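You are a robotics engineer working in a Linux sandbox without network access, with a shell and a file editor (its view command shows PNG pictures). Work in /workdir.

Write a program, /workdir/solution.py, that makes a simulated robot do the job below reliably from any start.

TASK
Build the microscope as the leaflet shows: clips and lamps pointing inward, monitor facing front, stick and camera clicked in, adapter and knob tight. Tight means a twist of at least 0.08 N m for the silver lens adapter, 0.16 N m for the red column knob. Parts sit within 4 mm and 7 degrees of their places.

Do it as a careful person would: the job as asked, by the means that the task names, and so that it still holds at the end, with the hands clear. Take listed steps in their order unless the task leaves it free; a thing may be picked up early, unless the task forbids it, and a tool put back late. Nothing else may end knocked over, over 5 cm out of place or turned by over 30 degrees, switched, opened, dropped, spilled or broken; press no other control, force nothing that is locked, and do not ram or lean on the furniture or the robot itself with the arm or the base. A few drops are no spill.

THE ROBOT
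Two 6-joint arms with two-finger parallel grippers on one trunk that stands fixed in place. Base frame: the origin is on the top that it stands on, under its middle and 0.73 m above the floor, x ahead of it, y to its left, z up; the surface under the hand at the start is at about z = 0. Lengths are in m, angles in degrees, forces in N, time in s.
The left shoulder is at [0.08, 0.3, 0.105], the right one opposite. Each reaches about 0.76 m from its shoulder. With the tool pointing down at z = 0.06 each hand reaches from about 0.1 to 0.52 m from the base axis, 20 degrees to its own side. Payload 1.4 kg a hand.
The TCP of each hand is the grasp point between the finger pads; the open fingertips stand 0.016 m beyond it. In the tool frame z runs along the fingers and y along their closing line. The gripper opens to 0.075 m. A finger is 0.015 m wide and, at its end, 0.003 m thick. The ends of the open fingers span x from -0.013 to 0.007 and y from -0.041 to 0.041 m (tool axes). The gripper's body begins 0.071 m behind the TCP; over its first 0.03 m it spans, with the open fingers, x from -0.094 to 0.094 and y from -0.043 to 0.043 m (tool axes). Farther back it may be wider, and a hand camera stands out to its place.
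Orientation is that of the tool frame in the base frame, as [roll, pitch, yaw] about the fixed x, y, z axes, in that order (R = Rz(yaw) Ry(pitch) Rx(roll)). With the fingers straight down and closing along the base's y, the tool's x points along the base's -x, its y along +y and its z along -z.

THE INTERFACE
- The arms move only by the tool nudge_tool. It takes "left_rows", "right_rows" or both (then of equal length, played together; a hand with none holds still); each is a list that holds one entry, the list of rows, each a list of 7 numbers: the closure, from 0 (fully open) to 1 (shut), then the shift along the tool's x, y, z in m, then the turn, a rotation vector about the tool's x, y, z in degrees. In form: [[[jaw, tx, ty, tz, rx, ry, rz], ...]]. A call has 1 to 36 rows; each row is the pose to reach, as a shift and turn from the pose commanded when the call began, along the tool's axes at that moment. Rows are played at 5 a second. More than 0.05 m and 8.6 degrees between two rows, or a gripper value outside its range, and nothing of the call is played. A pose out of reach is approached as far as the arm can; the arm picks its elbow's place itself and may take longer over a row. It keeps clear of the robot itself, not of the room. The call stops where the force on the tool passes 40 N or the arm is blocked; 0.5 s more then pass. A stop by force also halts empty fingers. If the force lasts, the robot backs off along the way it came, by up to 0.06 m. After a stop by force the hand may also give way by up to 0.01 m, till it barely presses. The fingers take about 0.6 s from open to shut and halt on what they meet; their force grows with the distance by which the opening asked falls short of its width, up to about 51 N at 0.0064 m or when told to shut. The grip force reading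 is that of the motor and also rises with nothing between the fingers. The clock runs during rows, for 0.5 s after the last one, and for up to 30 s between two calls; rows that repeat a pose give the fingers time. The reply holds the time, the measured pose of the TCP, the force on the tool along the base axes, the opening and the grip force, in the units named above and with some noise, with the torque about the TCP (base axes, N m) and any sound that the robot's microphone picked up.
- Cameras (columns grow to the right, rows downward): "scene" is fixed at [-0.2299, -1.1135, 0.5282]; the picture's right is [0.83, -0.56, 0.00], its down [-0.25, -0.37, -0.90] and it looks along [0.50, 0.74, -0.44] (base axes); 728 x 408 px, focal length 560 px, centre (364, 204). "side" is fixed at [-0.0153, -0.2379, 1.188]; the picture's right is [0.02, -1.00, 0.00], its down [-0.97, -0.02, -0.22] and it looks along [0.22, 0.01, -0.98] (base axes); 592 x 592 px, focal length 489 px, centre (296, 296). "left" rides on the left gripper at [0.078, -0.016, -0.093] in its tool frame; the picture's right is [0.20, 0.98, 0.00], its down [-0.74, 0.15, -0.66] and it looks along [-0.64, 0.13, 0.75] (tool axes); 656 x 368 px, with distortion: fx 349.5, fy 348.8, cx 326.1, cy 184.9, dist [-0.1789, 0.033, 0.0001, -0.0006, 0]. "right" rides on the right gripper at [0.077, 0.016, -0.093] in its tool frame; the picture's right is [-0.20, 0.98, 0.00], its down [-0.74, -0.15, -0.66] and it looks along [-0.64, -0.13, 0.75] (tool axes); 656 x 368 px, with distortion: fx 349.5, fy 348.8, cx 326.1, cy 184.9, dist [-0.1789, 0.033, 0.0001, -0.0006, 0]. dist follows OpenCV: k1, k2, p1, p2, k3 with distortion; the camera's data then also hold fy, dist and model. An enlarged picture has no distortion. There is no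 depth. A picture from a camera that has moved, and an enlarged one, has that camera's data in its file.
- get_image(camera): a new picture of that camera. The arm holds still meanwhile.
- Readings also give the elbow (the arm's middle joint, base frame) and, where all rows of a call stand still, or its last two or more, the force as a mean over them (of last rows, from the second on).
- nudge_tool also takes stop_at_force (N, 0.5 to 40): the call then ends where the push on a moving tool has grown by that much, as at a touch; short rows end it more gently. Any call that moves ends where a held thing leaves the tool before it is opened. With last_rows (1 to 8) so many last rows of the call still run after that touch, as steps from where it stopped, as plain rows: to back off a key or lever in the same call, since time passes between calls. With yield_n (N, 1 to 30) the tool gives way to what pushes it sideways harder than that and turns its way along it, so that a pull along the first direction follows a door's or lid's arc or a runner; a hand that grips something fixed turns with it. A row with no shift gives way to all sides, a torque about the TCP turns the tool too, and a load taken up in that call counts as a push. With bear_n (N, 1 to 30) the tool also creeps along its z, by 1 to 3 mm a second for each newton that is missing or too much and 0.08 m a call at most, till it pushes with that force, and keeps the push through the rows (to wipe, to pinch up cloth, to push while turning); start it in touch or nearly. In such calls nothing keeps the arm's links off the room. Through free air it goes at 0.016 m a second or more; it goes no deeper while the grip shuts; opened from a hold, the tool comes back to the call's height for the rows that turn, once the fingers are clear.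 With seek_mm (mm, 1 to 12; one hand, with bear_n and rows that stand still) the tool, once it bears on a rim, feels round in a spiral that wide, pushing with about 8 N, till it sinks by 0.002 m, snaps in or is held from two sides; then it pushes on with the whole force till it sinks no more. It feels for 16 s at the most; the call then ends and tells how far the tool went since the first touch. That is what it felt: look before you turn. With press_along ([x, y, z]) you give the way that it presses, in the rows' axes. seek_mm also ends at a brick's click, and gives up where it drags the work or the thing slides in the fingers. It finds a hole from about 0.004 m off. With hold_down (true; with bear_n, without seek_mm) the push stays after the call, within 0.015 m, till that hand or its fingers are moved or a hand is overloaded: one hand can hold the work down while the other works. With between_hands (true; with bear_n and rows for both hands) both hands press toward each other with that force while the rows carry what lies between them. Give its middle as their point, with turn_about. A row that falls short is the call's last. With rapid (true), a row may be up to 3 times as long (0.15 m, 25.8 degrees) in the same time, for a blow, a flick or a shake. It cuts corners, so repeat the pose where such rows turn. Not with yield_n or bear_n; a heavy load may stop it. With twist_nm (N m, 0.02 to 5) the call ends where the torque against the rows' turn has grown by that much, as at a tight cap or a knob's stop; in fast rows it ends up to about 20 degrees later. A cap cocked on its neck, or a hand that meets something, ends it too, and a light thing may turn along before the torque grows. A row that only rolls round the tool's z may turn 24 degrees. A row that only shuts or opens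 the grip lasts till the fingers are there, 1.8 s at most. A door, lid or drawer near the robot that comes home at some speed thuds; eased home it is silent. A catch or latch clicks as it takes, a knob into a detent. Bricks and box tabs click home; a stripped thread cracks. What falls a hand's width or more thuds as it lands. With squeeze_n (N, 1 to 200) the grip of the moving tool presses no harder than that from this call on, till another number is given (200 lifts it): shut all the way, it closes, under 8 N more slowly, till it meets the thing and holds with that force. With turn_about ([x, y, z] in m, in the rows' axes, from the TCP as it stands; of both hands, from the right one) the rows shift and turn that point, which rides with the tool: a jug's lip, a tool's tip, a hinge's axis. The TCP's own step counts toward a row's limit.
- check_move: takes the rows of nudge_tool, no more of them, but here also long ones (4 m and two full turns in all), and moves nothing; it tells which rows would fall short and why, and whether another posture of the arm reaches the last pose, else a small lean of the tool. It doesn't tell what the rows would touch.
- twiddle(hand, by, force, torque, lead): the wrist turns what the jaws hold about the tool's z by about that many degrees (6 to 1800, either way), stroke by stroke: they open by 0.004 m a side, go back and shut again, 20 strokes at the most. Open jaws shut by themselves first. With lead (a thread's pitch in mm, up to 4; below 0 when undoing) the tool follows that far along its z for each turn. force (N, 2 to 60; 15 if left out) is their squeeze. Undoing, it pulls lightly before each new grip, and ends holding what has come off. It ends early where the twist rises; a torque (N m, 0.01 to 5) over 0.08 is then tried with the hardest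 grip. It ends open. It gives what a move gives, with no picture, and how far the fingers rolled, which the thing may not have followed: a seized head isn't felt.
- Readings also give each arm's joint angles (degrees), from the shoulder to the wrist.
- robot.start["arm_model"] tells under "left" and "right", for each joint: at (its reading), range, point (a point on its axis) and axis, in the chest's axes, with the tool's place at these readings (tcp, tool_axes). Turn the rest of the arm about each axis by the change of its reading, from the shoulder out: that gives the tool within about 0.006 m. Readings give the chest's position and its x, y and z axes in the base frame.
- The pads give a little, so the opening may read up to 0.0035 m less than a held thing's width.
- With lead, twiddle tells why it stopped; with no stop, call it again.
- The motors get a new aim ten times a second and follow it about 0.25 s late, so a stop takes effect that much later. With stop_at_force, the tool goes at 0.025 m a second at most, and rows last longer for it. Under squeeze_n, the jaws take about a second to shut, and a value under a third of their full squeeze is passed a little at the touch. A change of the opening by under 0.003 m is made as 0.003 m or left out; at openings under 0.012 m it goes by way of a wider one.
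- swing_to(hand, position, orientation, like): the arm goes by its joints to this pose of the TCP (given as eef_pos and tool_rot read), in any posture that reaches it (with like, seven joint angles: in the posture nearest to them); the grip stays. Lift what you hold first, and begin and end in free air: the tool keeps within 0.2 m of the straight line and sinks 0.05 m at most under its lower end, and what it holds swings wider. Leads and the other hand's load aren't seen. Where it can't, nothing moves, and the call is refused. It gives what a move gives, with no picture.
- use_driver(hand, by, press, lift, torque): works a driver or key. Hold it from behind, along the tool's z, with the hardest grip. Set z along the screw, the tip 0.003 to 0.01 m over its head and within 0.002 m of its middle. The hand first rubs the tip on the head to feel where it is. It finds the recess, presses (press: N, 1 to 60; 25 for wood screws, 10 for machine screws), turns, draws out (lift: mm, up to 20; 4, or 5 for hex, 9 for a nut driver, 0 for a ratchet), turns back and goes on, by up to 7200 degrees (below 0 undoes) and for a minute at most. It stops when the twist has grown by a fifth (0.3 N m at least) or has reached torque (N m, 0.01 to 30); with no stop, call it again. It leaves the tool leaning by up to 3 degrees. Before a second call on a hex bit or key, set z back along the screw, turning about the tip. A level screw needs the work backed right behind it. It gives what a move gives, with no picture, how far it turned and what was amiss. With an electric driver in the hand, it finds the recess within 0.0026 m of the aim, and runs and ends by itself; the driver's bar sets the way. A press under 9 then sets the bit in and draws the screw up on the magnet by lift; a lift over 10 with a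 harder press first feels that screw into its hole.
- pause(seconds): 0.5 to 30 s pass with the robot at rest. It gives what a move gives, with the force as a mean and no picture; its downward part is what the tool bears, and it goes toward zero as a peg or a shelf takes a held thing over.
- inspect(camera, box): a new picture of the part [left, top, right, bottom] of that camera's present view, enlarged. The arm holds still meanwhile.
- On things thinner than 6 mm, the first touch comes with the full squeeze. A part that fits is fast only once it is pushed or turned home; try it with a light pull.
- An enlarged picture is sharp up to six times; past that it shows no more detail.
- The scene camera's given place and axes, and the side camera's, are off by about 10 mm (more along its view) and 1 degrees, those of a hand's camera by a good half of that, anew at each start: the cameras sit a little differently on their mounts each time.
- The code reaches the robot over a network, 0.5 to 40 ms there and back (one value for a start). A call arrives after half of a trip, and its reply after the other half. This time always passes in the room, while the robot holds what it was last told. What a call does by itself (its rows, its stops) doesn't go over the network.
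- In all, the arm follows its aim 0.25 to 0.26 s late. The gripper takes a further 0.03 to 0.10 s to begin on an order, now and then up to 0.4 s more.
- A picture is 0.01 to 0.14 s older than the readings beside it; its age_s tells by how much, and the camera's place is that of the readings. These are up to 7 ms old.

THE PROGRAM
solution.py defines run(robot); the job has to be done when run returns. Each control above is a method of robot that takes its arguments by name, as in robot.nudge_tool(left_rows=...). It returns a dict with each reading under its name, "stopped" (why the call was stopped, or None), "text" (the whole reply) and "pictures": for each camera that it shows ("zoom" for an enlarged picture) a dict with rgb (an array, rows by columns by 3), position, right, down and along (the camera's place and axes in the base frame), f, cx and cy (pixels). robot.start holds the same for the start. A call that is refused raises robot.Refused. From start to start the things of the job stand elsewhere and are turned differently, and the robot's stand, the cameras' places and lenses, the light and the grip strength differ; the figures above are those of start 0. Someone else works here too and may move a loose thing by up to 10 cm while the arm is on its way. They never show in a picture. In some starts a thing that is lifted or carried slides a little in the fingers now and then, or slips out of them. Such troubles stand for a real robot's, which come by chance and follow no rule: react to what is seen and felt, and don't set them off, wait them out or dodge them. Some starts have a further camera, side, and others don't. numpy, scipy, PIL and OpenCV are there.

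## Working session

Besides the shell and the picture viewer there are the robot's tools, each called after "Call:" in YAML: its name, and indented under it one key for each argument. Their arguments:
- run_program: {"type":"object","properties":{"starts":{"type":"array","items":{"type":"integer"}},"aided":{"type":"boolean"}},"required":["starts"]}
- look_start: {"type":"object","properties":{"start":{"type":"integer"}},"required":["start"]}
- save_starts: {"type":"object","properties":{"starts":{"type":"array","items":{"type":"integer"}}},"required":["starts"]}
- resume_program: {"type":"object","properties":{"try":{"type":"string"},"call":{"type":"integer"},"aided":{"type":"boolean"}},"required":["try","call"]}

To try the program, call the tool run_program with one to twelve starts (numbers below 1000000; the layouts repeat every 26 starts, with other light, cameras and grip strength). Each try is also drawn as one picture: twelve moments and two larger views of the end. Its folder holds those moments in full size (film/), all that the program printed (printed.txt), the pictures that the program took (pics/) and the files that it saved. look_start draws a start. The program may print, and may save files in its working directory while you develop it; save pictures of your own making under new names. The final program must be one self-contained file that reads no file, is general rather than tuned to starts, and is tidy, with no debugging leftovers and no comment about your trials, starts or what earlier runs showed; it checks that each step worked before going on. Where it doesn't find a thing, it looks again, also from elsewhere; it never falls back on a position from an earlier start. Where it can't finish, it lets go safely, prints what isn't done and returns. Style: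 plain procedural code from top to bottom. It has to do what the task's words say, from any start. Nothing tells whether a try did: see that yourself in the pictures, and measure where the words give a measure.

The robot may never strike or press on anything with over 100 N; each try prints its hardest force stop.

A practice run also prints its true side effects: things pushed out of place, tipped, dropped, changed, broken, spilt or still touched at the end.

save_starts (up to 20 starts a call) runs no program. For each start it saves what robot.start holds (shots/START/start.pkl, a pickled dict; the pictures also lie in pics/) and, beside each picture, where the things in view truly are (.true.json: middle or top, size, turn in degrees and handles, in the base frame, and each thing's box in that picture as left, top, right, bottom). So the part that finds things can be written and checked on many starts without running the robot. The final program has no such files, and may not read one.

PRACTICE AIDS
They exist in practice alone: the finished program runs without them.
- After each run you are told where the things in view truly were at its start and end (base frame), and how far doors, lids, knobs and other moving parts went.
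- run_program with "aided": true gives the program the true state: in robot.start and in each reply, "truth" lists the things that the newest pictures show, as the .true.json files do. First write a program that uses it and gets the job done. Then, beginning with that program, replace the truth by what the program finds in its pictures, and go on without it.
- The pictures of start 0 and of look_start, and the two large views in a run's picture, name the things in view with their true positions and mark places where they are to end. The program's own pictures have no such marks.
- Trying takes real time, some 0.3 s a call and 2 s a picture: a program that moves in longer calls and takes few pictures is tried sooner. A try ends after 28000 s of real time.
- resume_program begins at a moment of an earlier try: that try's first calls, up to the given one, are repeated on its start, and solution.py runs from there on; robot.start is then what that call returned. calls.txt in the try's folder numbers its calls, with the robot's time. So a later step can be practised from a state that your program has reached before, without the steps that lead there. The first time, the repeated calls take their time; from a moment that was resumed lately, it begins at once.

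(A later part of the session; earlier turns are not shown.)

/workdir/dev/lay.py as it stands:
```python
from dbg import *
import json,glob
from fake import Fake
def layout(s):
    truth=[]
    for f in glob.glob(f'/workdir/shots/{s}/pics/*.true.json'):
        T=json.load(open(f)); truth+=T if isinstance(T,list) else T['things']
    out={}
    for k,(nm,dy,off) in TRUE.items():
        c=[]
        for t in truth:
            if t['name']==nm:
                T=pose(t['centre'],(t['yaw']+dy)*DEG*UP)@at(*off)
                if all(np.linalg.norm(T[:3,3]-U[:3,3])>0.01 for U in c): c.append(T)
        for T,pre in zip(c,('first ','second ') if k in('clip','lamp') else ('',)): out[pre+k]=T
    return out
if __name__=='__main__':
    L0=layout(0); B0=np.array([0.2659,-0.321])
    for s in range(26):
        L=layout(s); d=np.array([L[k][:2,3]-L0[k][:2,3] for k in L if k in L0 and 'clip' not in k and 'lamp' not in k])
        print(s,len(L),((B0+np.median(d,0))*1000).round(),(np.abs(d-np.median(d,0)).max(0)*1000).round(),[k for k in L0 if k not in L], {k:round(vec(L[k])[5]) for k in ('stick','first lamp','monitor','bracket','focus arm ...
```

```bash
cd /workdir; cat src/70_look.py
```

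```text
# ---------------------------------------------------------------------------------------------------
# Looking: pictures, calibration and the search for the parts
# ---------------------------------------------------------------------------------------------------

def picture_pose(picture):
    axes = np.array([picture["right"], picture["down"], picture["along"]]).T
    return pose(picture["position"], Rotation.from_matrix(axes).as_rotvec())


def camera_pose(arm, joints):
    return tool_pose(arm, joints) @ arm.mount


def view_from(arm, joints):
    """What is known of a hand camera's picture before it is taken."""
    camera, lens = camera_pose(arm, joints), arm.lens
    balls = {either: placed_balls(either, joints if either is arm else either.joints, either.opening)
             for either in (arm, other_arm(arm))}
    own, theirs = (np.c_[apply(inv(camera), centres), radii] for centres, radii in balls.values())
    theirs = theirs[(np.abs(theirs[:, :2]) - theirs[:, 2:3] < 2 * theirs[:, 3:]).all(1)]
    return Record(arm=arm, pose=camera, f=lens["f"], centre=np.array([lens["cx"], lens["cy"]]), table=arm.table,
                  size=np.array(lens["rgb"].shape[1::-1]), fingers=finger_shape(round(arm.opening, 1)),
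                  other_arm=theirs, robot=np.vstack([own, theirs]))


def photograph(arm, points):
    """An enlarged picture from the hand's camera that takes in the points."""
    pic, (k1, k2) = view_from(arm, arm.joints), arm.lens["dist"][:2]
    C = apply(inv(pic.pose), points)
    xy = np.clip(C[:, :2] / np.maximum(C[:, 2:], 0.02), -1.2, 1.2)
    r2 = (xy ** 2).sum(1, keepdims=True)
    pixels = xy * (1 + k1 * r2 + k2 * r2 ** 2) * pic.f + pic.centre
    low, high = np.clip(pixels.min(0) - 10, 0, pic.size), np.clip(pixels.max(0) + 10, 0, pic.size)
    half = np.maximum((high - low) / 2, pic.size / 10)
    middle = np.clip((low + high) / 2, half, pic.size - half)
    box = np.r_[middle - half, middle + half].round().astype(int).tolist()
    zoom = arm.job.robot.inspect(camera=arm.hand, box=box)["pictures"]["zoom"]
    pic.soft = cv2.GaussianBlur(np.asarray(zoom["rgb"], np.float32), (0, 0), 0.7)
    pic.f, pic.centre, pic.size = zoom["f"], np.array([zoom["cx"], zoom["cy"]]) - 0.5, np.array(pic.soft.shape[1::-1])
    pic.read = joints_for(arm.stated, picture_pose(zoom) @ inv(arm.stated.mount))
    pic.pose = camera_pose(arm, true_joints(arm, pic.read))
    return pic


@lru_cache(48)
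def open_view(pic):
    """Where the picture shows something other than the robot."""
    mask = np.ones(pic.size[::-1], np.uint8)
    for centre, radius in zip(pic.robot[:, :3], pic.robot[:, 3] + 2 * MM):
        if centre[2] > 2.5 * radius and np.abs(centre[:2]).max() < 1.5 * centre[2]:
            cv2.circle(mask, project(pic, centre).astype(int).tolist(), int(radius * pic.f / centre[2]), 0, -1)
    return mask


def occluders(pic, name, T):
    """The fingers and the known things that may hide a thing at T, the latter set low to spare edges that rest on them."""
    job = pic.arm.job
    places = job.places | {part: T @ place for part, place in job.contents.get(name, {}).items()}
    if pic.arm.load:
        places[pic.arm.load.name] = pic.pose @ inv(pic.arm.mount) @ pic.arm.load.pose
    target = project(pic, apply(inv(pic.pose) @ T, shape_of(name).corners))
    things = [(pic.fingers, inv(pic.arm.mount), 0.7 * MM)]
    for other, place in places.items():
        S, seen = shape_of(other), inv(pic.pose) @ place
        pixels = project(pic, apply(seen, S.corners))
        if other != name and S.visible and (pixels.min(0) < target.max(0)).all() and (pixels.max(0) > target.min(0)).all():
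            things.append((S, inv(pic.pose) @ raised(place, -2 * MM), 0.5 * MM))
    return things


def measure(pic, name, guess, cover):
    """The pose of a thing near a guess, the share of its edges met, and the information gained."""
    T, score, info = fit(pic, shape_of(name), inv(pic.pose) @ guess, cover, occluders(pic, name, guess), pic.arm.job.rng)
    return pic.pose @ T, score, info


def viewpoints(arm, target, near, far):
    """Safe joints from which the camera sees a point from above, clear of the fingers and of the arm."""
    low, high = (0, 0.1, 0, near, 10 * DEG, -0.3), (2 * np.pi, 58 * DEG, 2 * np.pi, far, 16 * DEG, 0.3)
    around, slant, roll, distance, up, aside = arm.job.rng.uniform(low, high, (12000, 6)).T
    camera = (pose(target, np.outer(around, UP)) @ pose(turn=np.outer(slant, (0, 1, 0)))
              @ pose(np.outer(distance, UP), np.outer(roll, UP)) @ FINGERS_DOWN @ pose(turn=np.c_[-up, aside, 0 * up]))
    joints = joints_for(arm, camera @ inv(arm.mount))
    joints = joints[joint_room(arm, joints) > 5 * DEG]
    joints = joints[swing_is_safe(joints)][:700]
    if len(joints):
        joints = joints[room_at(arm, joints) > 0.019]
        centres, radii = placed_balls(arm, joints, arm.opening)
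        sight = np.linspace(camera_pose(arm, joints)[:, :3, 3], target, 12, axis=1)[:, 2:]
        gaps = np.linalg.norm(centres[:, None, :15] - sight[:, :, None], axis=-1) - radii[:15]
        joints = joints[gaps.min((1, 2)) > 0.03]
    return joints


def clear_view(arm, names):
    """Joints from which the camera sees much of all these things, and the share of the worst seen one's edges."""
    places = arm.job.places

    def share(joints, name):
        view = view_from(arm, joints)
        points, _ = visible_edges(view, shape_of(name), inv(view.pose) @ places[name], occluders(view, name, places[name]))
        return len(points) / len(outline(shape_of(name), (inv(places[name]) @ view.pose)[:3, 3])[0])

    options = viewpoints(arm, apply(places[names[0]], shape_of(names[0]).corners).mean(0), 0.15, 0.32)[:30]
    return max(((joints, min(share(joints, name) for name in names)) for joints in options),
               key=lambda option: option[1], default=(None, 0))


def park(arm):
    if np.abs(arm.joints - PARKED[arm.hand]).max() > 5 * DEG:
        travel(arm, PARKED[arm.hand])


def make_room(arm):
    park(other_arm(arm))


def views_of(job, target, half, count):
    """Wide pictures of a square of the table, from different sides."""
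    by_reach = sorted(job.arms.values(), key=lambda a: abs(np.linalg.norm(target - SHOULDERS[a.hand]) - 0.33))
    for arm, far in zip(by_reach * 2, (0.48, 0.48, 0.7, 0.7)):
        make_room(arm)
        options = viewpoints(arm, target, 0.3, far)
        if len(options) > 5:
            break
    else:
        return []
    set_jaw(arm, 0)
    ways = camera_pose(arm, options)[:, :3, 3] - target
    ways /= np.linalg.norm(ways, axis=1, keepdims=True)
    merit, pics = ways[:, 2].copy(), []
    for _ in range(count):
        best = np.argmax(merit - 0.05 * np.abs(options - arm.joints).max(1))
        travel(arm, options[best])
        pics.append(photograph(arm, target + half * np.array([(1, 1, 0), (1, -1, 0), (-1, 1, 0), (-1, -1, 0)])))
        merit -= np.maximum(0, 0.6 - np.linalg.norm(ways - ways[best], axis=1))
    return pics


def find_mount(arm):
    """Finds how the camera really sits, from its own view of the fingers, and the table's colour in it."""
    for target in ((0.35, 0.1, 0), (0.3, 0.0, 0), (0.4, 0.2, 0)):
        target = np.array(target) * (1, np.sign(SHOULDERS[arm.hand][1]), 1)
        options = viewpoints(arm, target, 0.35, 0.55)
        travel(arm, options[np.abs(options - arm.joints).max(1).argmin()])
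        set_jaw(arm, 60)
        pic = photograph(arm, apply(camera_pose(arm, arm.joints), [(-0.8, -0.55, 1), (0.8, 0.5, 1)]))
        T, score, _ = fit(pic, pic.fingers, inv(arm.stated.mount), spread(6, 0.4), [], arm.job.rng)
        colours = np.log(pic.soft[::4, ::4].reshape(-1, 3) + 4)
        colours = colours[colours.mean(1) > np.percentile(colours.mean(1), 35)]
        green = colours @ (-0.5, 1, -0.5)
        arm.table = np.exp(np.median(colours[green > np.percentile(green, 60)], 0)) - 4
        if score > 0.55:
            arm.mount = arm.seen_mount = inv(T)
            return
    raise Trouble(f"the {arm.hand} camera does not see its fingers")


def calibrate(job):
    """Fits the joints' offsets and give, the cameras' mounts, the arms' feet and the base's place to all views of it."""
    sizes = np.r_[DEG * np.array([0.6, 0.9, 0.9, 3, 3, 3, 0, 0.06, 0.07, 0.2, 0.3, 0.2]), [0.7 * MM] * 3, [0.25 * DEG] * 3,
                  [10 * MM] * 3, 0.3 * DEG, 0.6 * DEG, 0]
    start = job.places["base"]

    def misfit(x):
        job.places["base"], out = start @ at(20 * x[0], 20 * x[1], 0, 2 * x[2]), [0.01 * x[:3], x[3:]]
        for arm, v in zip(job.arms.values(), x[3:].reshape(2, -1) * sizes):
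            arm.offsets, arm.give, arm.mount = v[:6], GIVE + v[6:12], from_vector(v[12:18]) @ arm.seen_mount
            arm.foot = arm.stated.foot @ from_vector(v[18:])
            gap = tool_pose(arm, true_joints(arm, HOME)) - tool_pose(arm.stated, HOME)
            out.append(gap[:3, 3] / (2 * MM, 2 * MM, 4 * MM))
            if arm.sightings:
                read, seen, weight = map(np.array, zip(*arm.sightings))
                error = to_vector(inv(camera_pose(arm, true_joints(arm, read)) @ seen) @ job.places["base"])
                out.append((weight @ error[..., None]).ravel())
        return np.concatenate(out)

    job.calibration = least_squares(misfit, np.r_[0, 0, 0, job.calibration[3:]], loss="soft_l1", f_scale=2, max_nfev=12).x
    misfit(job.calibration)
    for arm in job.arms.values():
        arm.joints, job.places[arm.hand + " foot"] = true_joints(arm, arm.read), arm.foot


def note_sighting(pic, T, info):
    seen = inv(pic.pose) @ T
    cover = 4 * inv(info + inv(spread(30, 10))) + spread(0.3, 0.12, inv(seen) @ inv(pic.arm.mount)) + spread(0.3, 0.05)
    pic.arm.sightings.append((pic.read, seen, np.linalg.cholesky(inv(cover)).T))
    calibrate(pic.arm.job)


CELL, RIM = 3 * MM, 50                                            # a map's cell, and the cells of its border


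def map_axes(middle, half):
    return [m + CELL * np.arange(-int(h / CELL) - RIM, int(h / CELL) + RIM) for m, h in zip(middle, half)]


@lru_cache(64)
def colour_layer(pics, middle, half, colour, level):
    """A map of how well a level plane over the table suits a colour in all pictures."""
    xs, ys = map_axes(middle, half)
    grid = np.stack(np.broadcast_arrays(xs[:, None], ys, 0.012 * level + 0.003), -1)
    total, weight = 0, np.float32(0.2)
    for pic in pics:
        pixels = project(pic, apply(inv(pic.pose), grid)).astype(np.float32)
        seen = cv2.remap(open_view(pic), pixels, None, cv2.INTER_NEAREST)
        total, weight = total + seen * cv2.remap(colour_map(pic, colour), pixels, None, cv2.INTER_LINEAR), weight + seen
    return total / weight


def likely_poses(pics, name, middle, half, yaws, rest=np.eye(4)):
    """The best places on the table for a thing, by its colours in all pictures and by other colours around it."""
    xs, ys = map_axes(middle, half)
    S = shape_of(name)
    corners, inside = apply(rest, S.corners), apply(rest, S.inside)
    angles = np.arange(24) * np.pi / 12
    ways = np.c_[np.cos(angles), np.sin(angles), 0 * angles]
    body = inside.mean(0) * (1, 1, 0)
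    halo = body + ways * (((corners - body) @ ways.T).max(0) + 4 * MM)[:, None]
    probes = [(inside, S.colours, 1 / len(inside)), (halo, ["any"] * len(halo), -1 / len(halo))]
    for part, place in pics[0].arm.job.contents.get(name, {}).items():
        probes.append((apply(place, shape_of(part).inside), shape_of(part).colours, 0.15 / len(shape_of(part).inside)))
    merit = np.zeros((len(yaws), len(xs) - 2 * RIM, len(ys) - 2 * RIM), np.float32)
    for plane, yaw in zip(merit, yaws):
        for points, colours, weight in probes:
            for (x, y, z), colour in zip(apply(at(yaw=yaw), points), colours):
                i, j = np.clip([RIM + round(x / CELL), RIM + round(y / CELL)], 0, 2 * RIM)
                layer = colour_layer(tuple(pics), tuple(middle), half, colour, int(max(z, 0) / 0.012))
                plane += weight * layer[i:i + plane.shape[0], j:j + plane.shape[1]]
    found = []
    while len(found) < 40 and merit.max() > 0.15:
        k, i, j = np.unravel_index(merit.argmax(), merit.shape)
        found.append((pose((xs[i + RIM], ys[j + RIM], 0), yaws[k] * DEG * UP) @ rest, float(merit[k, i, j])))
        alike = np.abs((np.array(yaws) - yaws[k] + 180) % 360 - 180) < 100
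        merit[alike, max(0, i - 6):i + 7, max(0, j - 6):j + 7] = -1
    return found


def find_base(job):
    """Looks along the table until the base is seen, then calibrates each arm on it from many postures."""
    for x, y in ((0.3, -0.22), (0.3, 0.05), (0.3, 0.25), (0.3, -0.4), (0.3, -0.1)) * 2:
        for pic in views_of(job, np.array([x, y, 0]), 0.22, 1):
            guesses = likely_poses([pic], "base", (x, y), (0.12, 0.2), range(-20, 21, 5))[:2]
            fits = [measure(pic, "base", T, spread((8, 8, 12), (2.5, 2.5, 4))) for T, _ in guesses]
            T, score, info = max(fits, key=lambda f: f[1], default=(None, 0, None))
            if score > 0.45:
                job.places["base"] = pose(T[:3, 3] * (1, 1, 0), to_vector(T)[5] * UP)
                note_sighting(pic, T, info)
        if "base" in job.places:
            break
    else:
        raise Trouble("the base was not found")
    del job.places["anything"]
    for arm in (pic.arm, *[other for other in job.arms.values() if other is not pic.arm]):
        make_room(arm)
        set_jaw(arm, 0)
        base = job.places["surroundings"] = job.places["loose parts"] = job.places["base"]
        options = viewpoints(arm, apply(base, [(0.01, 0, 0.04)])[0], 0.24, 0.44)
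        apart = np.minimum(np.linalg.norm(options - arm.joints, axis=1), 1)
        for count in range(min(14, len(options))):
            best = np.argmax(apart - 0.25 * np.abs(options - arm.joints).max(1))
            distance = np.linalg.norm(options - options[best], axis=1)
            apart = distance if count == 0 else np.minimum(apart, distance)
            travel(arm, options[best])
            base, doubt = job.places["base"], max(0.25, 0.7 ** len(arm.sightings))
            pic = photograph(arm, apply(base, 1.1 * SHAPES["base"].corners))
            T, score, info = measure(pic, "base", base, spread(14 * doubt, 3 * doubt, inv(base) @ pic.pose))
            if score > 0.45:
                note_sighting(pic, T, info)
        if len(arm.sightings) < 6:
            raise Trouble(f"the {arm.hand} arm could not be calibrated")
    job.places["surroundings"] = job.places["loose parts"] = job.places["base"]


def overlaps(job, name, T):
    """Whether a thing at T would stand in something that is known."""
    inside = apply(T, shape_of(name).inside)
    return any(distances(apply(inv(place), inside), shape_of(other).solids).min() < -3 * MM for other, place in job.places.items()
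               if other not in (name, "loose parts", "surroundings", *job.contents.get(name, ())))


def confirm(pics, name, guess):
    """Fits a thing in the three pictures that show it best; gives its mean pose and the mean share of edges met."""
    S = shape_of(name)
    shown = []
    for pic in pics:
        points = apply(inv(pic.pose) @ guess, S.corners)
        share = np.mean(in_frame(pic, points) * sample(pic, open_view(pic), points))
        shown.append(share ** 4 * pic.f / abs(points[:, 2].mean()) if share > 0.6 else 0)
    pics = [pics[i] for i in np.argsort(shown)[-3:] if shown[i]]
    T, score, _ = max((measure(pic, name, guess, spread((6, 6, 1.5), (0.5, 0.5, 12), level_frame(guess))) for pic in pics),
                      key=lambda f: f[1], default=(guess, 0, None))
    if score < 0.3:
        return T, score / 2
    fits = [measure(pic, name, T, spread((2.5, 2.5, 1), (0.5, 0.5, 2), level_frame(T))) for pic in pics]
    scores = np.array([f[1] for f in fits]) + 1e-3
    return T @ from_vector(np.average([to_vector(inv(T) @ f[0]) for f in fits], 0, scores ** 4)), scores.mean()


def spot(job, pics, name, middle, half):
    """Looks for a loose thing in pictures of a part of the table, and notes its place. Tells whether it was found."""
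    turn = PARTS[kind_of(name)].turn
    yaws = to_vector(job.places["base"])[5] / DEG + (np.arange(-turn / 2, turn / 2, 7.5) if turn else np.zeros(1))
    guesses = [(T, merit) for T, merit in likely_poses(pics, name, middle, half, yaws) if not overlaps(job, name, T)]
    fits = [(*confirm(pics, name, T), merit) for T, merit in guesses[:10] if merit > guesses[0][1] - 0.25]
    T, score, merit = max(fits, key=lambda f: f[1] + 0.5 * f[2], default=(None, 0, 0))
    if score < 0.3:
        return False
    job.places |= {name: T} | {part: T @ place for part, place in job.contents.get(name, {}).items()}
    return True


def survey(job):
    """Finds all loose things on the table round the base."""
    base, pics = job.places["base"], []
    for shift in (0, 0.04, -0.04):
        for y, x in ((0.34, -0.07), (0.34, 0.16), (0.15, 0.16), (0.15, -0.07), (-0.22, -0.07), (-0.22, 0.16),
                     (-0.44, 0.16), (-0.44, -0.07)):
            pics += views_of(job, apply(base, [(x + shift, y + shift, 0)])[0], 0.135, 2)
        for name in LOOSE:
            if name not in job.places:
                spot(job, pics, name, base[:2, 3] + (0.04, -0.06), (0.28, 0.5))
        if all(name in job.places for name in LOOSE):
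            del job.places["loose parts"]
            return
    raise Trouble("not found: " + ", ".join(name for name in LOOSE if name not in job.places))


def find_again(job, name):
    """Looks for a loose thing round its last place, and then farther afield."""
    name = next((holder for holder, parts in job.contents.items() if name in parts), name)
    lost = {thing: job.places.pop(thing) for thing in (name, *job.contents.get(name, ()))}
    last, pics = lost[name][:3, 3] * (1, 1, 0), []
    job.places["loose parts"] = job.places["base"]
    try:
        for half, shifts in ((0.13, [(0, 0)]), (0.25, product((-0.1, 0.1), repeat=2))):
            for shift in shifts:
                pics += views_of(job, last + (*shift, 0), 0.15, 3)
            if pics and spot(job, pics, name, last[:2], (half, half)):
                return
        raise Trouble(f"the {name} was not found again")
    finally:
        job.places = lost | job.places
        del job.places["loose parts"]


def begin(robot):
    job = Record(robot=robot, rng=np.random.default_rng(0), arms={}, calibration=np.zeros(51), done=[], missing=[],
                 contents={holder: dict(parts) for holder, parts in CONTENTS.items()}, snaps=0,
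                 places={name: np.eye(4) for name in ("table", "mast", "anything")})
    for hand in SHOULDERS:
        lens = robot.start["pictures"][hand]
        mount = inv(read_pose(robot.start, hand)) @ picture_pose(lens)
        stated = Record(foot=pose(SHOULDERS[hand]), mount=mount)
        job.arms[hand] = Record(job=job, hand=hand, lens=lens, stated=stated, foot=stated.foot, seen_mount=mount,
                                mount=mount, offsets=np.zeros(6), give=GIVE, sightings=[], table=np.full(3, 128.0),
                                jaw=FULL_OPENING, load=None)
    take_readings(job, robot.start)
    for arm in job.arms.values():
        arm.aim, job.places[arm.hand + " foot"] = arm.read, arm.foot
    return job
```

```bash
cd /workdir; cat src/90_hands.py src/95_build.py
```

```text
# ---------------------------------------------------------------------------------------------------
# Taking parts, passing them on and letting them go
# ---------------------------------------------------------------------------------------------------

SEEN = 0.27                                                       # share of its edges by which a thing counts as seen


def doubt(arm, guess, shift, turn):
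    """Covariance of a pose from its own deviations along the base's axes and from those of the camera."""
    return spread(shift, turn, level_frame(guess)) + spread(1.5, 0.35, inv(guess) @ camera_pose(arm, arm.joints))


def sight(arm, name, guess, *covers):
    """The pose of a thing in a new picture, or None. Each wider covariance has to give a clearly better fit."""
    corners = apply(guess, shape_of(name).corners)
    pic, best, best_score = photograph(arm, np.vstack([corners + 8 * MM, corners - 8 * MM])), None, SEEN / 1.2
    for cover in covers:
        T, score, _ = measure(pic, name, guess, cover)
        if score > 1.2 * best_score:
            best, best_score = T, score
        if best_score > 0.75:
            break
    return best


def backed(T, distance):
    return T @ pose(-distance * UP)


def held_pose(arm):
    return tool(arm) @ arm.load.pose


def holds(arm, width):
    """Whether the shut fingers are as far apart as a part of this width would keep them."""
    return width - 4.5 < arm.opening < width + 2


def come_in(arm, name, place, grip, opening):
    """Brings the open hand round a part, looking at it on the way."""
    in_air = holder_of(arm.job, name)

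    def aim(back):
        floor = 0 if in_air else apply(place, shape_of(name).corners)[:, 2].min()
        return backed(above_floor(place @ grip, floor), back)

    set_jaw(arm, opening)
    joints = joints_for(arm, np.array([aim(back) for back in (0.1, 0.07, 0.035)]))
    usable = joint_room(arm, joints) > 0
    usable[usable] = room_at(arm, joints[usable]) > 4 * MM
    travel(arm, joints[0 if usable.all() else 1 if usable[1:].all() else 2])
    for back in (0.035, 0):
        place = sight(arm, name, place, doubt(arm, place, (3, 3, 2.5 if in_air else 1), 1 if in_air else (0.3, 0.3, 3)))
        if place is None:
            raise Trouble(f"the {name} is not where it was")
        glide(arm, aim(back), within=None if back else 1.2)


def close_on(arm, name, grip, width):
    set_jaw(arm, 0)
    if not holds(arm, width):
        raise Trouble(f"the {name} is not between the fingers")
    arm.load = Record(name=name, grip=grip, width=width, pose=inv(grip))
    see_load(arm)


def see_load(arm):
    """Finds how the part sits in the fingers, where it can only slide along their faces. Tells whether it shows."""
    load = arm.load
    if not holds(arm, load.width):
        raise Trouble(f"the {load.name} slipped out")
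    guess = from_vector(to_vector(load.pose @ load.grip) * (1, 0, 1, 0, 1, 0)) @ inv(load.grip)
    covers = [spread((slide, 0.4, slide), (0.4, turn, 0.4), inv(guess) @ pose(PAD)) for slide, turn in ((2.5, 3), (5, 12))]
    seen = sight(arm, load.name, tool(arm) @ guess, *covers)
    if seen is not None:
        load.pose = inv(tool(arm)) @ seen
    slid = to_vector(pose(-PAD) @ load.pose @ load.grip @ pose(PAD))
    if np.linalg.norm(slid[:3]) > 4 * MM or np.linalg.norm(slid[3:]) > 5 * DEG:
        load.grip = inv(from_vector(to_vector(load.pose @ load.grip) * (1, 0, 1, 0, 1, 0)) @ inv(load.grip))
    arm.job.places[load.name] = held_pose(arm)
    return seen is not None


def let_go(arm):
    """Opens the fingers and draws them back."""
    load, arm.load = arm.load, None
    set_jaw(arm, load.width + LOOSER)
    glide(arm, backed(tool(arm), 0.035))


def take(plan):
    """Picks a part up. Until it is in the hand it counts as missing."""
    arm, name, job = plan.arm, plan.name, plan.arm.job
    make_room(arm)
    job.missing.append(name)
    come_in(arm, name, plan.place, twisted(plan.grip, plan.twist), plan.width + WIDER + abs(plan.twist))
    close_on(arm, name, plan.grip, plan.width)
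    job.missing.remove(name)
    for parts in job.contents.values():
        parts.pop(name, None)
    glide(arm, raised(tool(arm), 0.03), step=0.005)
    see_load(arm)


def carry(arm, place):
    travel(arm, joints_for(arm, place @ inv(arm.load.pose)))


def hand_over(giver, move):
    name = giver.load.name
    make_room(giver)
    carry(giver, move.place)
    see_load(giver)
    come_in(move.taker, name, held_pose(giver), move.grip, move.width + WIDER)
    close_on(move.taker, name, move.grip, move.width)
    let_go(giver)
    see_load(move.taker)
    park(giver)


def press(arm, force):
    """Pushes the held part straight down with a force; with none, the arm relaxes where it is."""
    lean = lean_for(arm, arm.joints, held_pose(arm)[:3, 3], -force * UP)
    play(arm, [arm.joints] * 4, np.linspace(arm.aim - arm.read, lean, 5)[1:])


def put_down(arm, rest):
    """Stands the held part on the table."""
    carry(arm, raised(rest, 0.03))
    see_load(arm)
    glide(arm, raised(rest, 3 * MM) @ inv(arm.load.pose))
    for force in (3, 3, 0):
        press(arm, force)
    arm.job.places[arm.load.name] = rest
    let_go(arm)


# ---------------------------------------------------------------------------------------------------
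# Putting parts in
# ---------------------------------------------------------------------------------------------------

def see_parent(arm, parent):
    guess = arm.job.places[parent]
    shift, turn = {"base": (0.5, 0.1), "holder": ((3, 3, 0.5), (0.3, 0.3, 2))}.get(parent, (0.5, (0.7, 0.7, 1.3)))
    return sight(arm, parent, guess, doubt(arm, guess, shift, turn))


def see_on_parent(arm, name, parent, *deviations):
    """The pose of a part in the frame of the thing that takes it, as seen from where the arm is, or None."""
    under, places = see_parent(arm, parent), arm.job.places
    if under is None:
        return None
    guess = under @ inv(places[parent]) @ places[name]
    seen = sight(arm, name, guess, *[spread(shift, turn, level_frame(guess)) for shift, turn in deviations])
    return None if seen is None else inv(under) @ seen


def goal_seen_by_other(arm, parent, seat):
    """The seat's pose as the other hand's camera finds it beside the held part, or None."""
    helper, name = other_arm(arm), arm.load.name
    arm.job.places[name] = held_pose(arm)
    joints, share = clear_view(helper, (name, parent))
    if share < 0.1:
        return None
    travel(helper, joints)
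    seen = see_on_parent(helper, name, parent, (2, 1))
    park(helper)
    return None if seen is None else held_pose(arm) @ inv(seen) @ seat


def height_over(arm, goal):
    return (inv(goal) @ held_pose(arm))[2, 3]


def line_up(arm, step, seat, helped):
    """Holds the part just over its seat, correcting by sight. Gives the seat's pose."""
    for _ in range(4):
        see_load(arm)
        parent = see_parent(arm, step.parent)
        goal = (arm.job.places[step.parent] if parent is None else parent) @ seat
        over = raised(goal, step.depth + 3 * MM)
        if np.linalg.norm(to_vector(inv(over) @ held_pose(arm)) * [1, 1, 0.5, 0.06, 0.06, 0.06]) < 2.5 * MM:
            break
        glide(arm, over @ inv(arm.load.pose), within=1.2)
    better = goal_seen_by_other(arm, step.parent, seat) if helped or (parent is None and step.parent != "base") else None
    if better is None:
        return goal
    glide(arm, raised(better, step.depth + 3 * MM) @ inv(arm.load.pose), within=1.2)
    return better


def wipe(arm, goal, reach, push):
    """Wipes the part to and fro over its seat under a light push, each time in another direction, so that it drops in."""
    count = np.arange(1, 19)
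    angles = arm.job.rng.uniform(0, np.pi) + count * np.pi / len(count)
    ways = np.sin(count * np.pi / 3)[:, None] * np.c_[np.cos(angles), np.sin(angles), 0 * angles]
    places = raised(goal, height_over(arm, goal)) @ pose(reach * ways, np.outer(np.sin(1.3 * count), DEG * UP))
    path = joints_for(arm, places @ inv(arm.load.pose))
    if np.isfinite(path).all():
        play(arm, path, lean_for(arm, path, places[0, :3, 3], 1.2 * ways - push * UP))


def move_to_height(arm, goal, height):
    """Moves the part straight up or down to a height over its seat, unless it meets something."""
    play(arm, straight_line(arm, raised(tool(arm), height - height_over(arm, goal)), 0.004), stop_at_force=12)


def engage(arm, step, goal, leeway):
    """Feels for the seat with the part's end. Tells whether it has dropped in."""
    play(arm, straight_line(arm, raised(goal, step.depth - 2 * MM) @ inv(arm.load.pose), 0.002))
    for reach in (2, 2.7, 3.4):
        wipe(arm, goal, reach * MM, 2.5)
        press(arm, 6)
        if height_over(arm, goal) < step.depth - step.free + leeway:
            return True
        press(arm, 1)
    return False


def slide_home(arm, step, goal):
    """Lowers the part until it rests on its seat, working it free where it sticks. Tells whether it got there."""
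    for attempt in range(4):
        move_to_height(arm, goal, -1.5 * MM)
        press(arm, 4)
        if height_over(arm, goal) < min(0.3 * step.depth, (2 + attempt) * MM):
            return True
        wipe(arm, goal, 1.5 * MM, 4)
    return False


def click_in(arm, snaps):
    """Pushes harder and harder until one more snap is heard, unless the part skids away. Tells whether it snapped in."""
    start = tool(arm)
    for force in range(10, 35, 4):
        if arm.job.snaps > snaps or np.linalg.norm((tool(arm) - start)[:2, 3]) > (2 + 0.3 * force) * MM:
            break
        press(arm, force)
    return arm.job.snaps > snaps


def stroke_range(arm, joints_at):
    """The widest stretch of turns, round the present one, that the arm has room for."""
    yaws = np.arange(-75, 76, 5)
    joints = joints_at(yaws)
    good = joint_room(arm, joints) > 3 * DEG
    good[good] = clearance(arm, joints[good], arm.load.width + LOOSER, obstacles(arm)) > 3 * MM
    blocked = np.r_[-80, yaws[~good], 80]
    return blocked[blocked > 0].min() - 5, blocked[blocked < 0].max() + 5


def twist_of(reply, arm, axis):
    """The clockwise twist that the hand puts on a part."""
    lever = (tool(arm) - axis)[:3, 3]
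    return (reply[arm.hand + "_wrist_torque"] + np.cross(lever, reply[arm.hand + "_contact_force"])) @ axis[:3, 2]


def screw(arm, step, goal):
    """Runs a part down its thread stroke by stroke. Tells whether the twist has grown by as much as is wanted."""
    whole, wanted = step.thread
    grip, start = inv(arm.load.pose), (inv(goal) @ held_pose(arm))[:3, 3]
    yaw, turned, running, ending = 0, 0, [], []

    def joints_at(yaws):
        place = start * (1, 1, max(0, 1 - turned / whole))
        return joints_for(arm, goal @ pose(place, np.outer(yaws, DEG * UP)) @ grip)

    first, last = stroke_range(arm, joints_at)
    while turned < whole + 900 and first - last >= 15:
        if yaw <= last:
            press(arm, 0)
            set_jaw(arm, arm.load.width + LOOSER)
            play(arm, joints_at(np.linspace(yaw, first, 15)))
            set_jaw(arm, 0)
            yaw = first
        late = turned > whole - 300 or (turned > whole / 2 and running[-1] > np.median(running) + wanted)
        by = min(yaw - last, 8 if late else 40)
        path = joints_at(np.linspace(yaw, yaw - by, 2 + by // 5)[1:])
        reply = play(arm, path, lean_for(arm, path, goal[:3, 3], -UP * (step.push if late else 3)))
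        yaw, turned = yaw - by, turned + by
        (ending if late else running).append(twist_of(reply, arm, goal))
        if len(ending) >= 3 and np.mean(ending[-3:]) > np.median(running) + wanted:
            return True
    return False


def gap_to_seat(arm, name, step, seat):
    """How far a part is from its seat (1 at 3 mm or 5 degrees), seen from here or from a clearer view; None if not seen."""
    job, gaps = arm.job, []
    for looker in (None, arm, other_arm(arm), arm):
        if looker:
            make_room(looker)
            joints, share = clear_view(looker, (name, step.parent))
            if share < 0.1:
                continue
            travel(looker, joints)
        seen = see_on_parent(looker or arm, name, step.parent, (1, 1), ((2, 2, 6), (2, 2, 6)))
        if seen is not None:
            off = to_vector(inv(seat) @ seen) * [1, 1, 1, 1, 1, bool(PARTS[step.kind].turn)]
            gaps.append(max(np.linalg.norm(off[:3]) / (3 * MM), np.linalg.norm(off[3:]) / (5 * DEG)))
            if gaps[-1] < 1 or len(gaps) == 2:
                break
    return min(gaps, default=None)


def insert(arm, step, seat):
    """Puts the held part into a seat, lets go of it and checks that it sits well."""
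    job, load = arm.job, arm.load
    make_room(arm)
    carry(arm, raised(job.places[step.parent] @ seat, step.depth + 5 * MM))
    for attempt in range(6):
        goal, snaps = line_up(arm, step, seat, attempt > 1), job.snaps
        home = engage(arm, step, goal, 0.3 * MM * attempt) and (
            screw(arm, step, goal) if step.thread else click_in(arm, snaps) if step.clicks else slide_home(arm, step, goal))
        press(arm, 0)
        if home:
            job.places[load.name] = job.places[step.parent] @ seat @ step.sag
            let_go(arm)
            gap = gap_to_seat(arm, load.name, step, seat @ step.sag)
            if gap is None:
                job.missing.append(load.name)
                raise Trouble(f"the {load.name} is not seen in its seat")
            if gap < 1:
                return
            make_room(arm)
            come_in(arm, load.name, job.places[load.name], load.grip, load.width + LOOSER)
            close_on(arm, load.name, load.grip, load.width)
        move_to_height(arm, goal, step.depth + 5 * MM)
    raise Trouble(f"the {load.name} does not go in")
# ---------------------------------------------------------------------------------------------------
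# The build
# ---------------------------------------------------------------------------------------------------

def stand_at(arm, rest):
    """Puts the held part down on the table or, if it has a peg, back into its holder."""
    job, name = arm.job, arm.load.name
    make_room(arm)
    if kind_of(name) not in PEGS:
        return put_down(arm, rest)
    seat = inv(job.places["holder"]) @ rest
    insert(arm, step(kind_of(name), "holder", seat, -shape_of(name).corners[:, 2].min() / MM), seat)
    job.contents["holder"][name] = seat


def lay_down(arm):
    """Puts the held part down at the spot that the arm reaches best."""
    places, load = obstacles(arm), arm.load
    rests = np.array([rest for rests, free in resting_places(arm.job, load.name, places) for rest in rests[free]])
    costs = strain_on_table(arm, rests, Record(poses=load.grip[None], widths=np.array([load.width])), places)[:, 0]
    if np.isinf(costs.min()):
        raise Trouble(f"there is no place to put the {load.name} down")
    stand_at(arm, rests[costs.argmin()])


def carry_out(plan):
    if np.isinf(plan.cost):
        raise Trouble(f"no grasp leads the {plan.name} to its seat")
    if not plan.arm.load:
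        take(plan)
    if plan.move and plan.move.taker:
        hand_over(plan.arm, plan.move)
    elif plan.move:
        stand_at(plan.arm, plan.move.place)


def loads(job):
    return [arm.load.name for arm in job.arms.values() if arm.load]


def fetch(job, step):
    """Gets a part for a step into a hand that can put it in. Gives that arm."""
    for _ in range(5):
        plan = min((plan_moves(job, name, step) for name in loads(job) or waiting(job, step)), key=lambda plan: plan.cost)
        grip = plan.grip
        carry_out(plan)
        if not plan.move and np.array_equal(plan.arm.load.grip, grip):
            return plan.arm
    raise Trouble(f"no grasp leads the {step.kind} to its seat")


def install(job, step):
    """Does one step of the leaflet, after moving aside the parts that it would shut in."""
    for name, number in [] if loads(job) else list(shut_in(job)):
        plan = plan_moves(job, name, LEAFLET[number], places_after(job, number))
        if np.isfinite(plan.cost):
            carry_out(plan)
    arm = fetch(job, step)
    load, seats = arm.load, step.seat @ symmetries(step.kind)
    costs = strain_at_goal(arm, job.places[step.parent] @ seats, load.grip[None], np.array([load.width]), step, obstacles(arm))
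    insert(arm, step, seats[costs[:, 0].argmin()])
    job.done.append(load.name)


def free_hands(job):
    """After a trouble, notes what the hands have lost and draws the empty ones back."""
    for arm in job.arms.values():
        if arm.load and not holds(arm, arm.load.width):
            job.places[arm.load.name] = held_pose(arm)
            job.missing.append(arm.load.name)
            arm.load = None
        if not arm.load and room_at(arm, arm.joints) < 0.01:
            set_jaw(arm, max(arm.jaw, arm.opening + LOOSER))
            play(arm, straight_line(arm, backed(tool(arm), 0.04)))


def persist(job, step):
    """Tries a step until it is done, each time finding first whatever has gone missing."""
    for attempt in range(8):
        try:
            if attempt:
                free_hands(job)
            for arm in job.arms.values():
                if arm.load and (kind_of(arm.load.name) != step.kind or attempt % 3 == 2):
                    lay_down(arm)
            while job.missing:
                find_again(job, job.missing[0])
                del job.missing[0]
            return install(job, step)
        except (Trouble, job.robot.Refused) as trouble:
            print(f"Fitting the {step.kind}: {trouble}.")
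    raise Trouble(f"the {step.kind} could not be fitted")


def withdraw(job):
    """Puts down what the hands hold and takes them out of the way."""
    for arm in job.arms.values():
        try:
            free_hands(job)
            if arm.load:
                lay_down(arm)
            park(arm)
        except (Trouble, job.robot.Refused) as trouble:
            print(f"The {arm.hand} arm stays where it is: {trouble}.")


def run(robot):
    job = begin(robot)
    try:
        for arm in job.arms.values():
            rise(arm)
        for arm in job.arms.values():
            make_room(arm)
            find_mount(arm)
        find_base(job)
        survey(job)
        for step in LEAFLET:
            persist(job, step)
        print("The microscope is built.")
    except (Trouble, robot.Refused) as trouble:
        print(f"Stopped: {trouble}. Not fitted: {', '.join(step.kind for step in LEAFLET[len(job.done):])}.")
    withdraw(job)
```

```bash
cd /workdir; ls runs | tail -20; ls runs/028_start20 | head -50; cat dev/w4.py dev/p1.py dev/clips.py
```

```text
016_start0
017_start0
017_start1
017_start3
018_start0
019_start0
020_start0
021_start0
022_start0
023_start0
024_start0
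025_start0
026_start0
027_start10
028_start1
028_start20
028_start4
028_start5
029_start5
030_start5
before0.pkl
before1.pkl
before10.pkl
before11.pkl
before12.pkl
before13.pkl
before14.pkl
before2.pkl
before3.pkl
before4.pkl
before5.pkl
before6.pkl
before7.pkl
before8.pkl
before9.pkl
calls.txt
film
film.png
fits
held0.pkl
held1.pkl
held10.pkl
held11.pkl
held12.pkl
held13.pkl
held14.pkl
held2.pkl
held3.pkl
held4.pkl
held5.pkl
held6.pkl
held7.pkl
held8.pkl
held9.pkl
log.pkl
log.txt
pics
pics.pkl
printed.txt
solution.py
surveyed.pkl
trouble124.pkl
trouble600.pkl
from p1 import *
for s in (10,18,20,21,1,0):
    job=scene(s); print(s,{k:vec(T)[[0,1,5]].round().tolist() for k,T in job.places.items() if k in LOOSE})
job=scene(10); rng=np.random.default_rng(0)
name=min(('first clip','second clip'),key=lambda n:np.linalg.norm(job.places[n][:2,3]-SHOULDERS['left'][:2]))
places=places_after(job,1); others={k:v for k,v in places.items() if k!=name}
N=60000; az=rng.uniform(0,360,N); tilt=rng.uniform(-90,90,N); lean=rng.uniform(-30,30,N)
G=pose((0,0,0.012),np.outer(az*DEG,UP))@pose(turn=np.outer(lean*DEG,(1,0,0)))@pose(turn=np.outer(tilt*DEG,(0,1,0)))@FINGERS_DOWN@pose(-PAD)
T=above_floor(places[name]@G)
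for arm in job.arms.values():
    q=joints_for(arm,T); ok=np.flatnonzero(joint_room(arm,q)>1*DEG); ok=ok[swing_is_safe(q[ok])]
    if not len(ok): continue
    c=clearance(arm,q[ok],25,others,enough=0.01); o=own_clearance(arm,q[ok],25)
    for b in np.argsort(-c)[:5]: print(arm.hand,f'{c[b]*1000:.1f} own {o[b]*1000:.1f} az {az[ok[b]]:.0f} t {tilt[ok[b]]:.0f} l {lean[ok[b]]:.0f}',(q[ok[b]]/DEG).round())
from lay import *
BASES=pickle.load(open('/workdir/dev/bases.pkl','rb'))
def scene(s):
    job=begin(Spy(Fake(s))); del job.places['anything']; L=layout(s); job.places['base']=job.places['surroundings']=BASES[s]
    lamps=sorted((L['first lamp'],L['second lamp']),key=lambda T:T[1,3]); L['first lamp'],L['second lamp']=lamps
    job.places.update(L); job.places['holder']=lamps[0]@at(z=-18); job.places['stand']=L['monitor']@at(z=-5)
    for a in job.arms.values(): a.joints=PARKED[a.hand]
    return job
if __name__=='__main__':
  for s in map(int,sys.argv[1:]):
    job=scene(s); t=time.time(); line=f'{s:2d} '
    for st in LEAFLET:
        for name,k in shut_in(job):
            p=plan_moves(job,name,LEAFLET[k],places_after(job,k)); line+=f'[{name[:3]} {words(p)}]'
            if np.isfinite(p.cost): job.places[name]=p.move.place
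        goal=job.places[st.parent]@st.seat
        p=min((plan_moves(job,n,st) for n in waiting(job,st)),key=lambda p:p.cost); name=p.name
        line+=st.kind[:3]+(' '+words(p) if p.cost>0.25 else '')
        if p.move and not p.move.taker and np.isfinite(p.cost): job.places[name]=p.move.place; line+=' '+words(plan_moves(job,name,st))
        line+='|'; job.places[name]=goal; job.done.append(name)
    print(line,round(time.time()-t),__import__('resource').getrusage(0).ru_maxrss//1024,flush=True)
"""clip yaw relative to plate over time"""
import pickle,sys,numpy as np,re
for run in sys.argv[1:]:
    L=pickle.load(open(f'/workdir/runs/{run}/log.pkl','rb')); print('##',run); 
    steps=[(int(n),k) for k,n in re.findall(r'===== (\D+) \S+ \d+\n\[(\d+)\]',open(f'/workdir/runs/{run}/log.txt').read())]
    last={}; out=[]; py=None
    for n,k,kw,r in L:
        tr=r.get('truth') or []
        P=[t for t in tr if 'plate' in t['name'] and t['centre'][2]>0.02 and t['centre'][2]<0.028]
        while steps and steps[0][0]<=n: out.append('\n'+steps.pop(0)[1]+':')
        if not P: continue
        p=P[0]
        if py is None or abs(py[2]-p['yaw'])>0.8 or np.hypot(py[0]-p['centre'][0],py[1]-p['centre'][1])>0.0015: py=(*p['centre'][:2],p['yaw']); out.append(f"{n}:P({py[0]*1000:.0f},{py[1]*1000:.0f},{py[2]:.0f})")
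        for t in tr:
            if 'clip' in t['name'] and 0.034<t['centre'][2]<0.04 and np.hypot(*(np.array(t['centre'][:2])-p['centre'][:2]))<0.05:
                side='L' if t['centre'][1]>p['centre'][1] else 'R'; y=(t['yaw']-p['yaw']+90)%180-90
                if abs(last.get(side,99)-y)>0.9: last[side]=y; out.append(f'{n}:{side}{y:+.0f}')
    print(*out)
```

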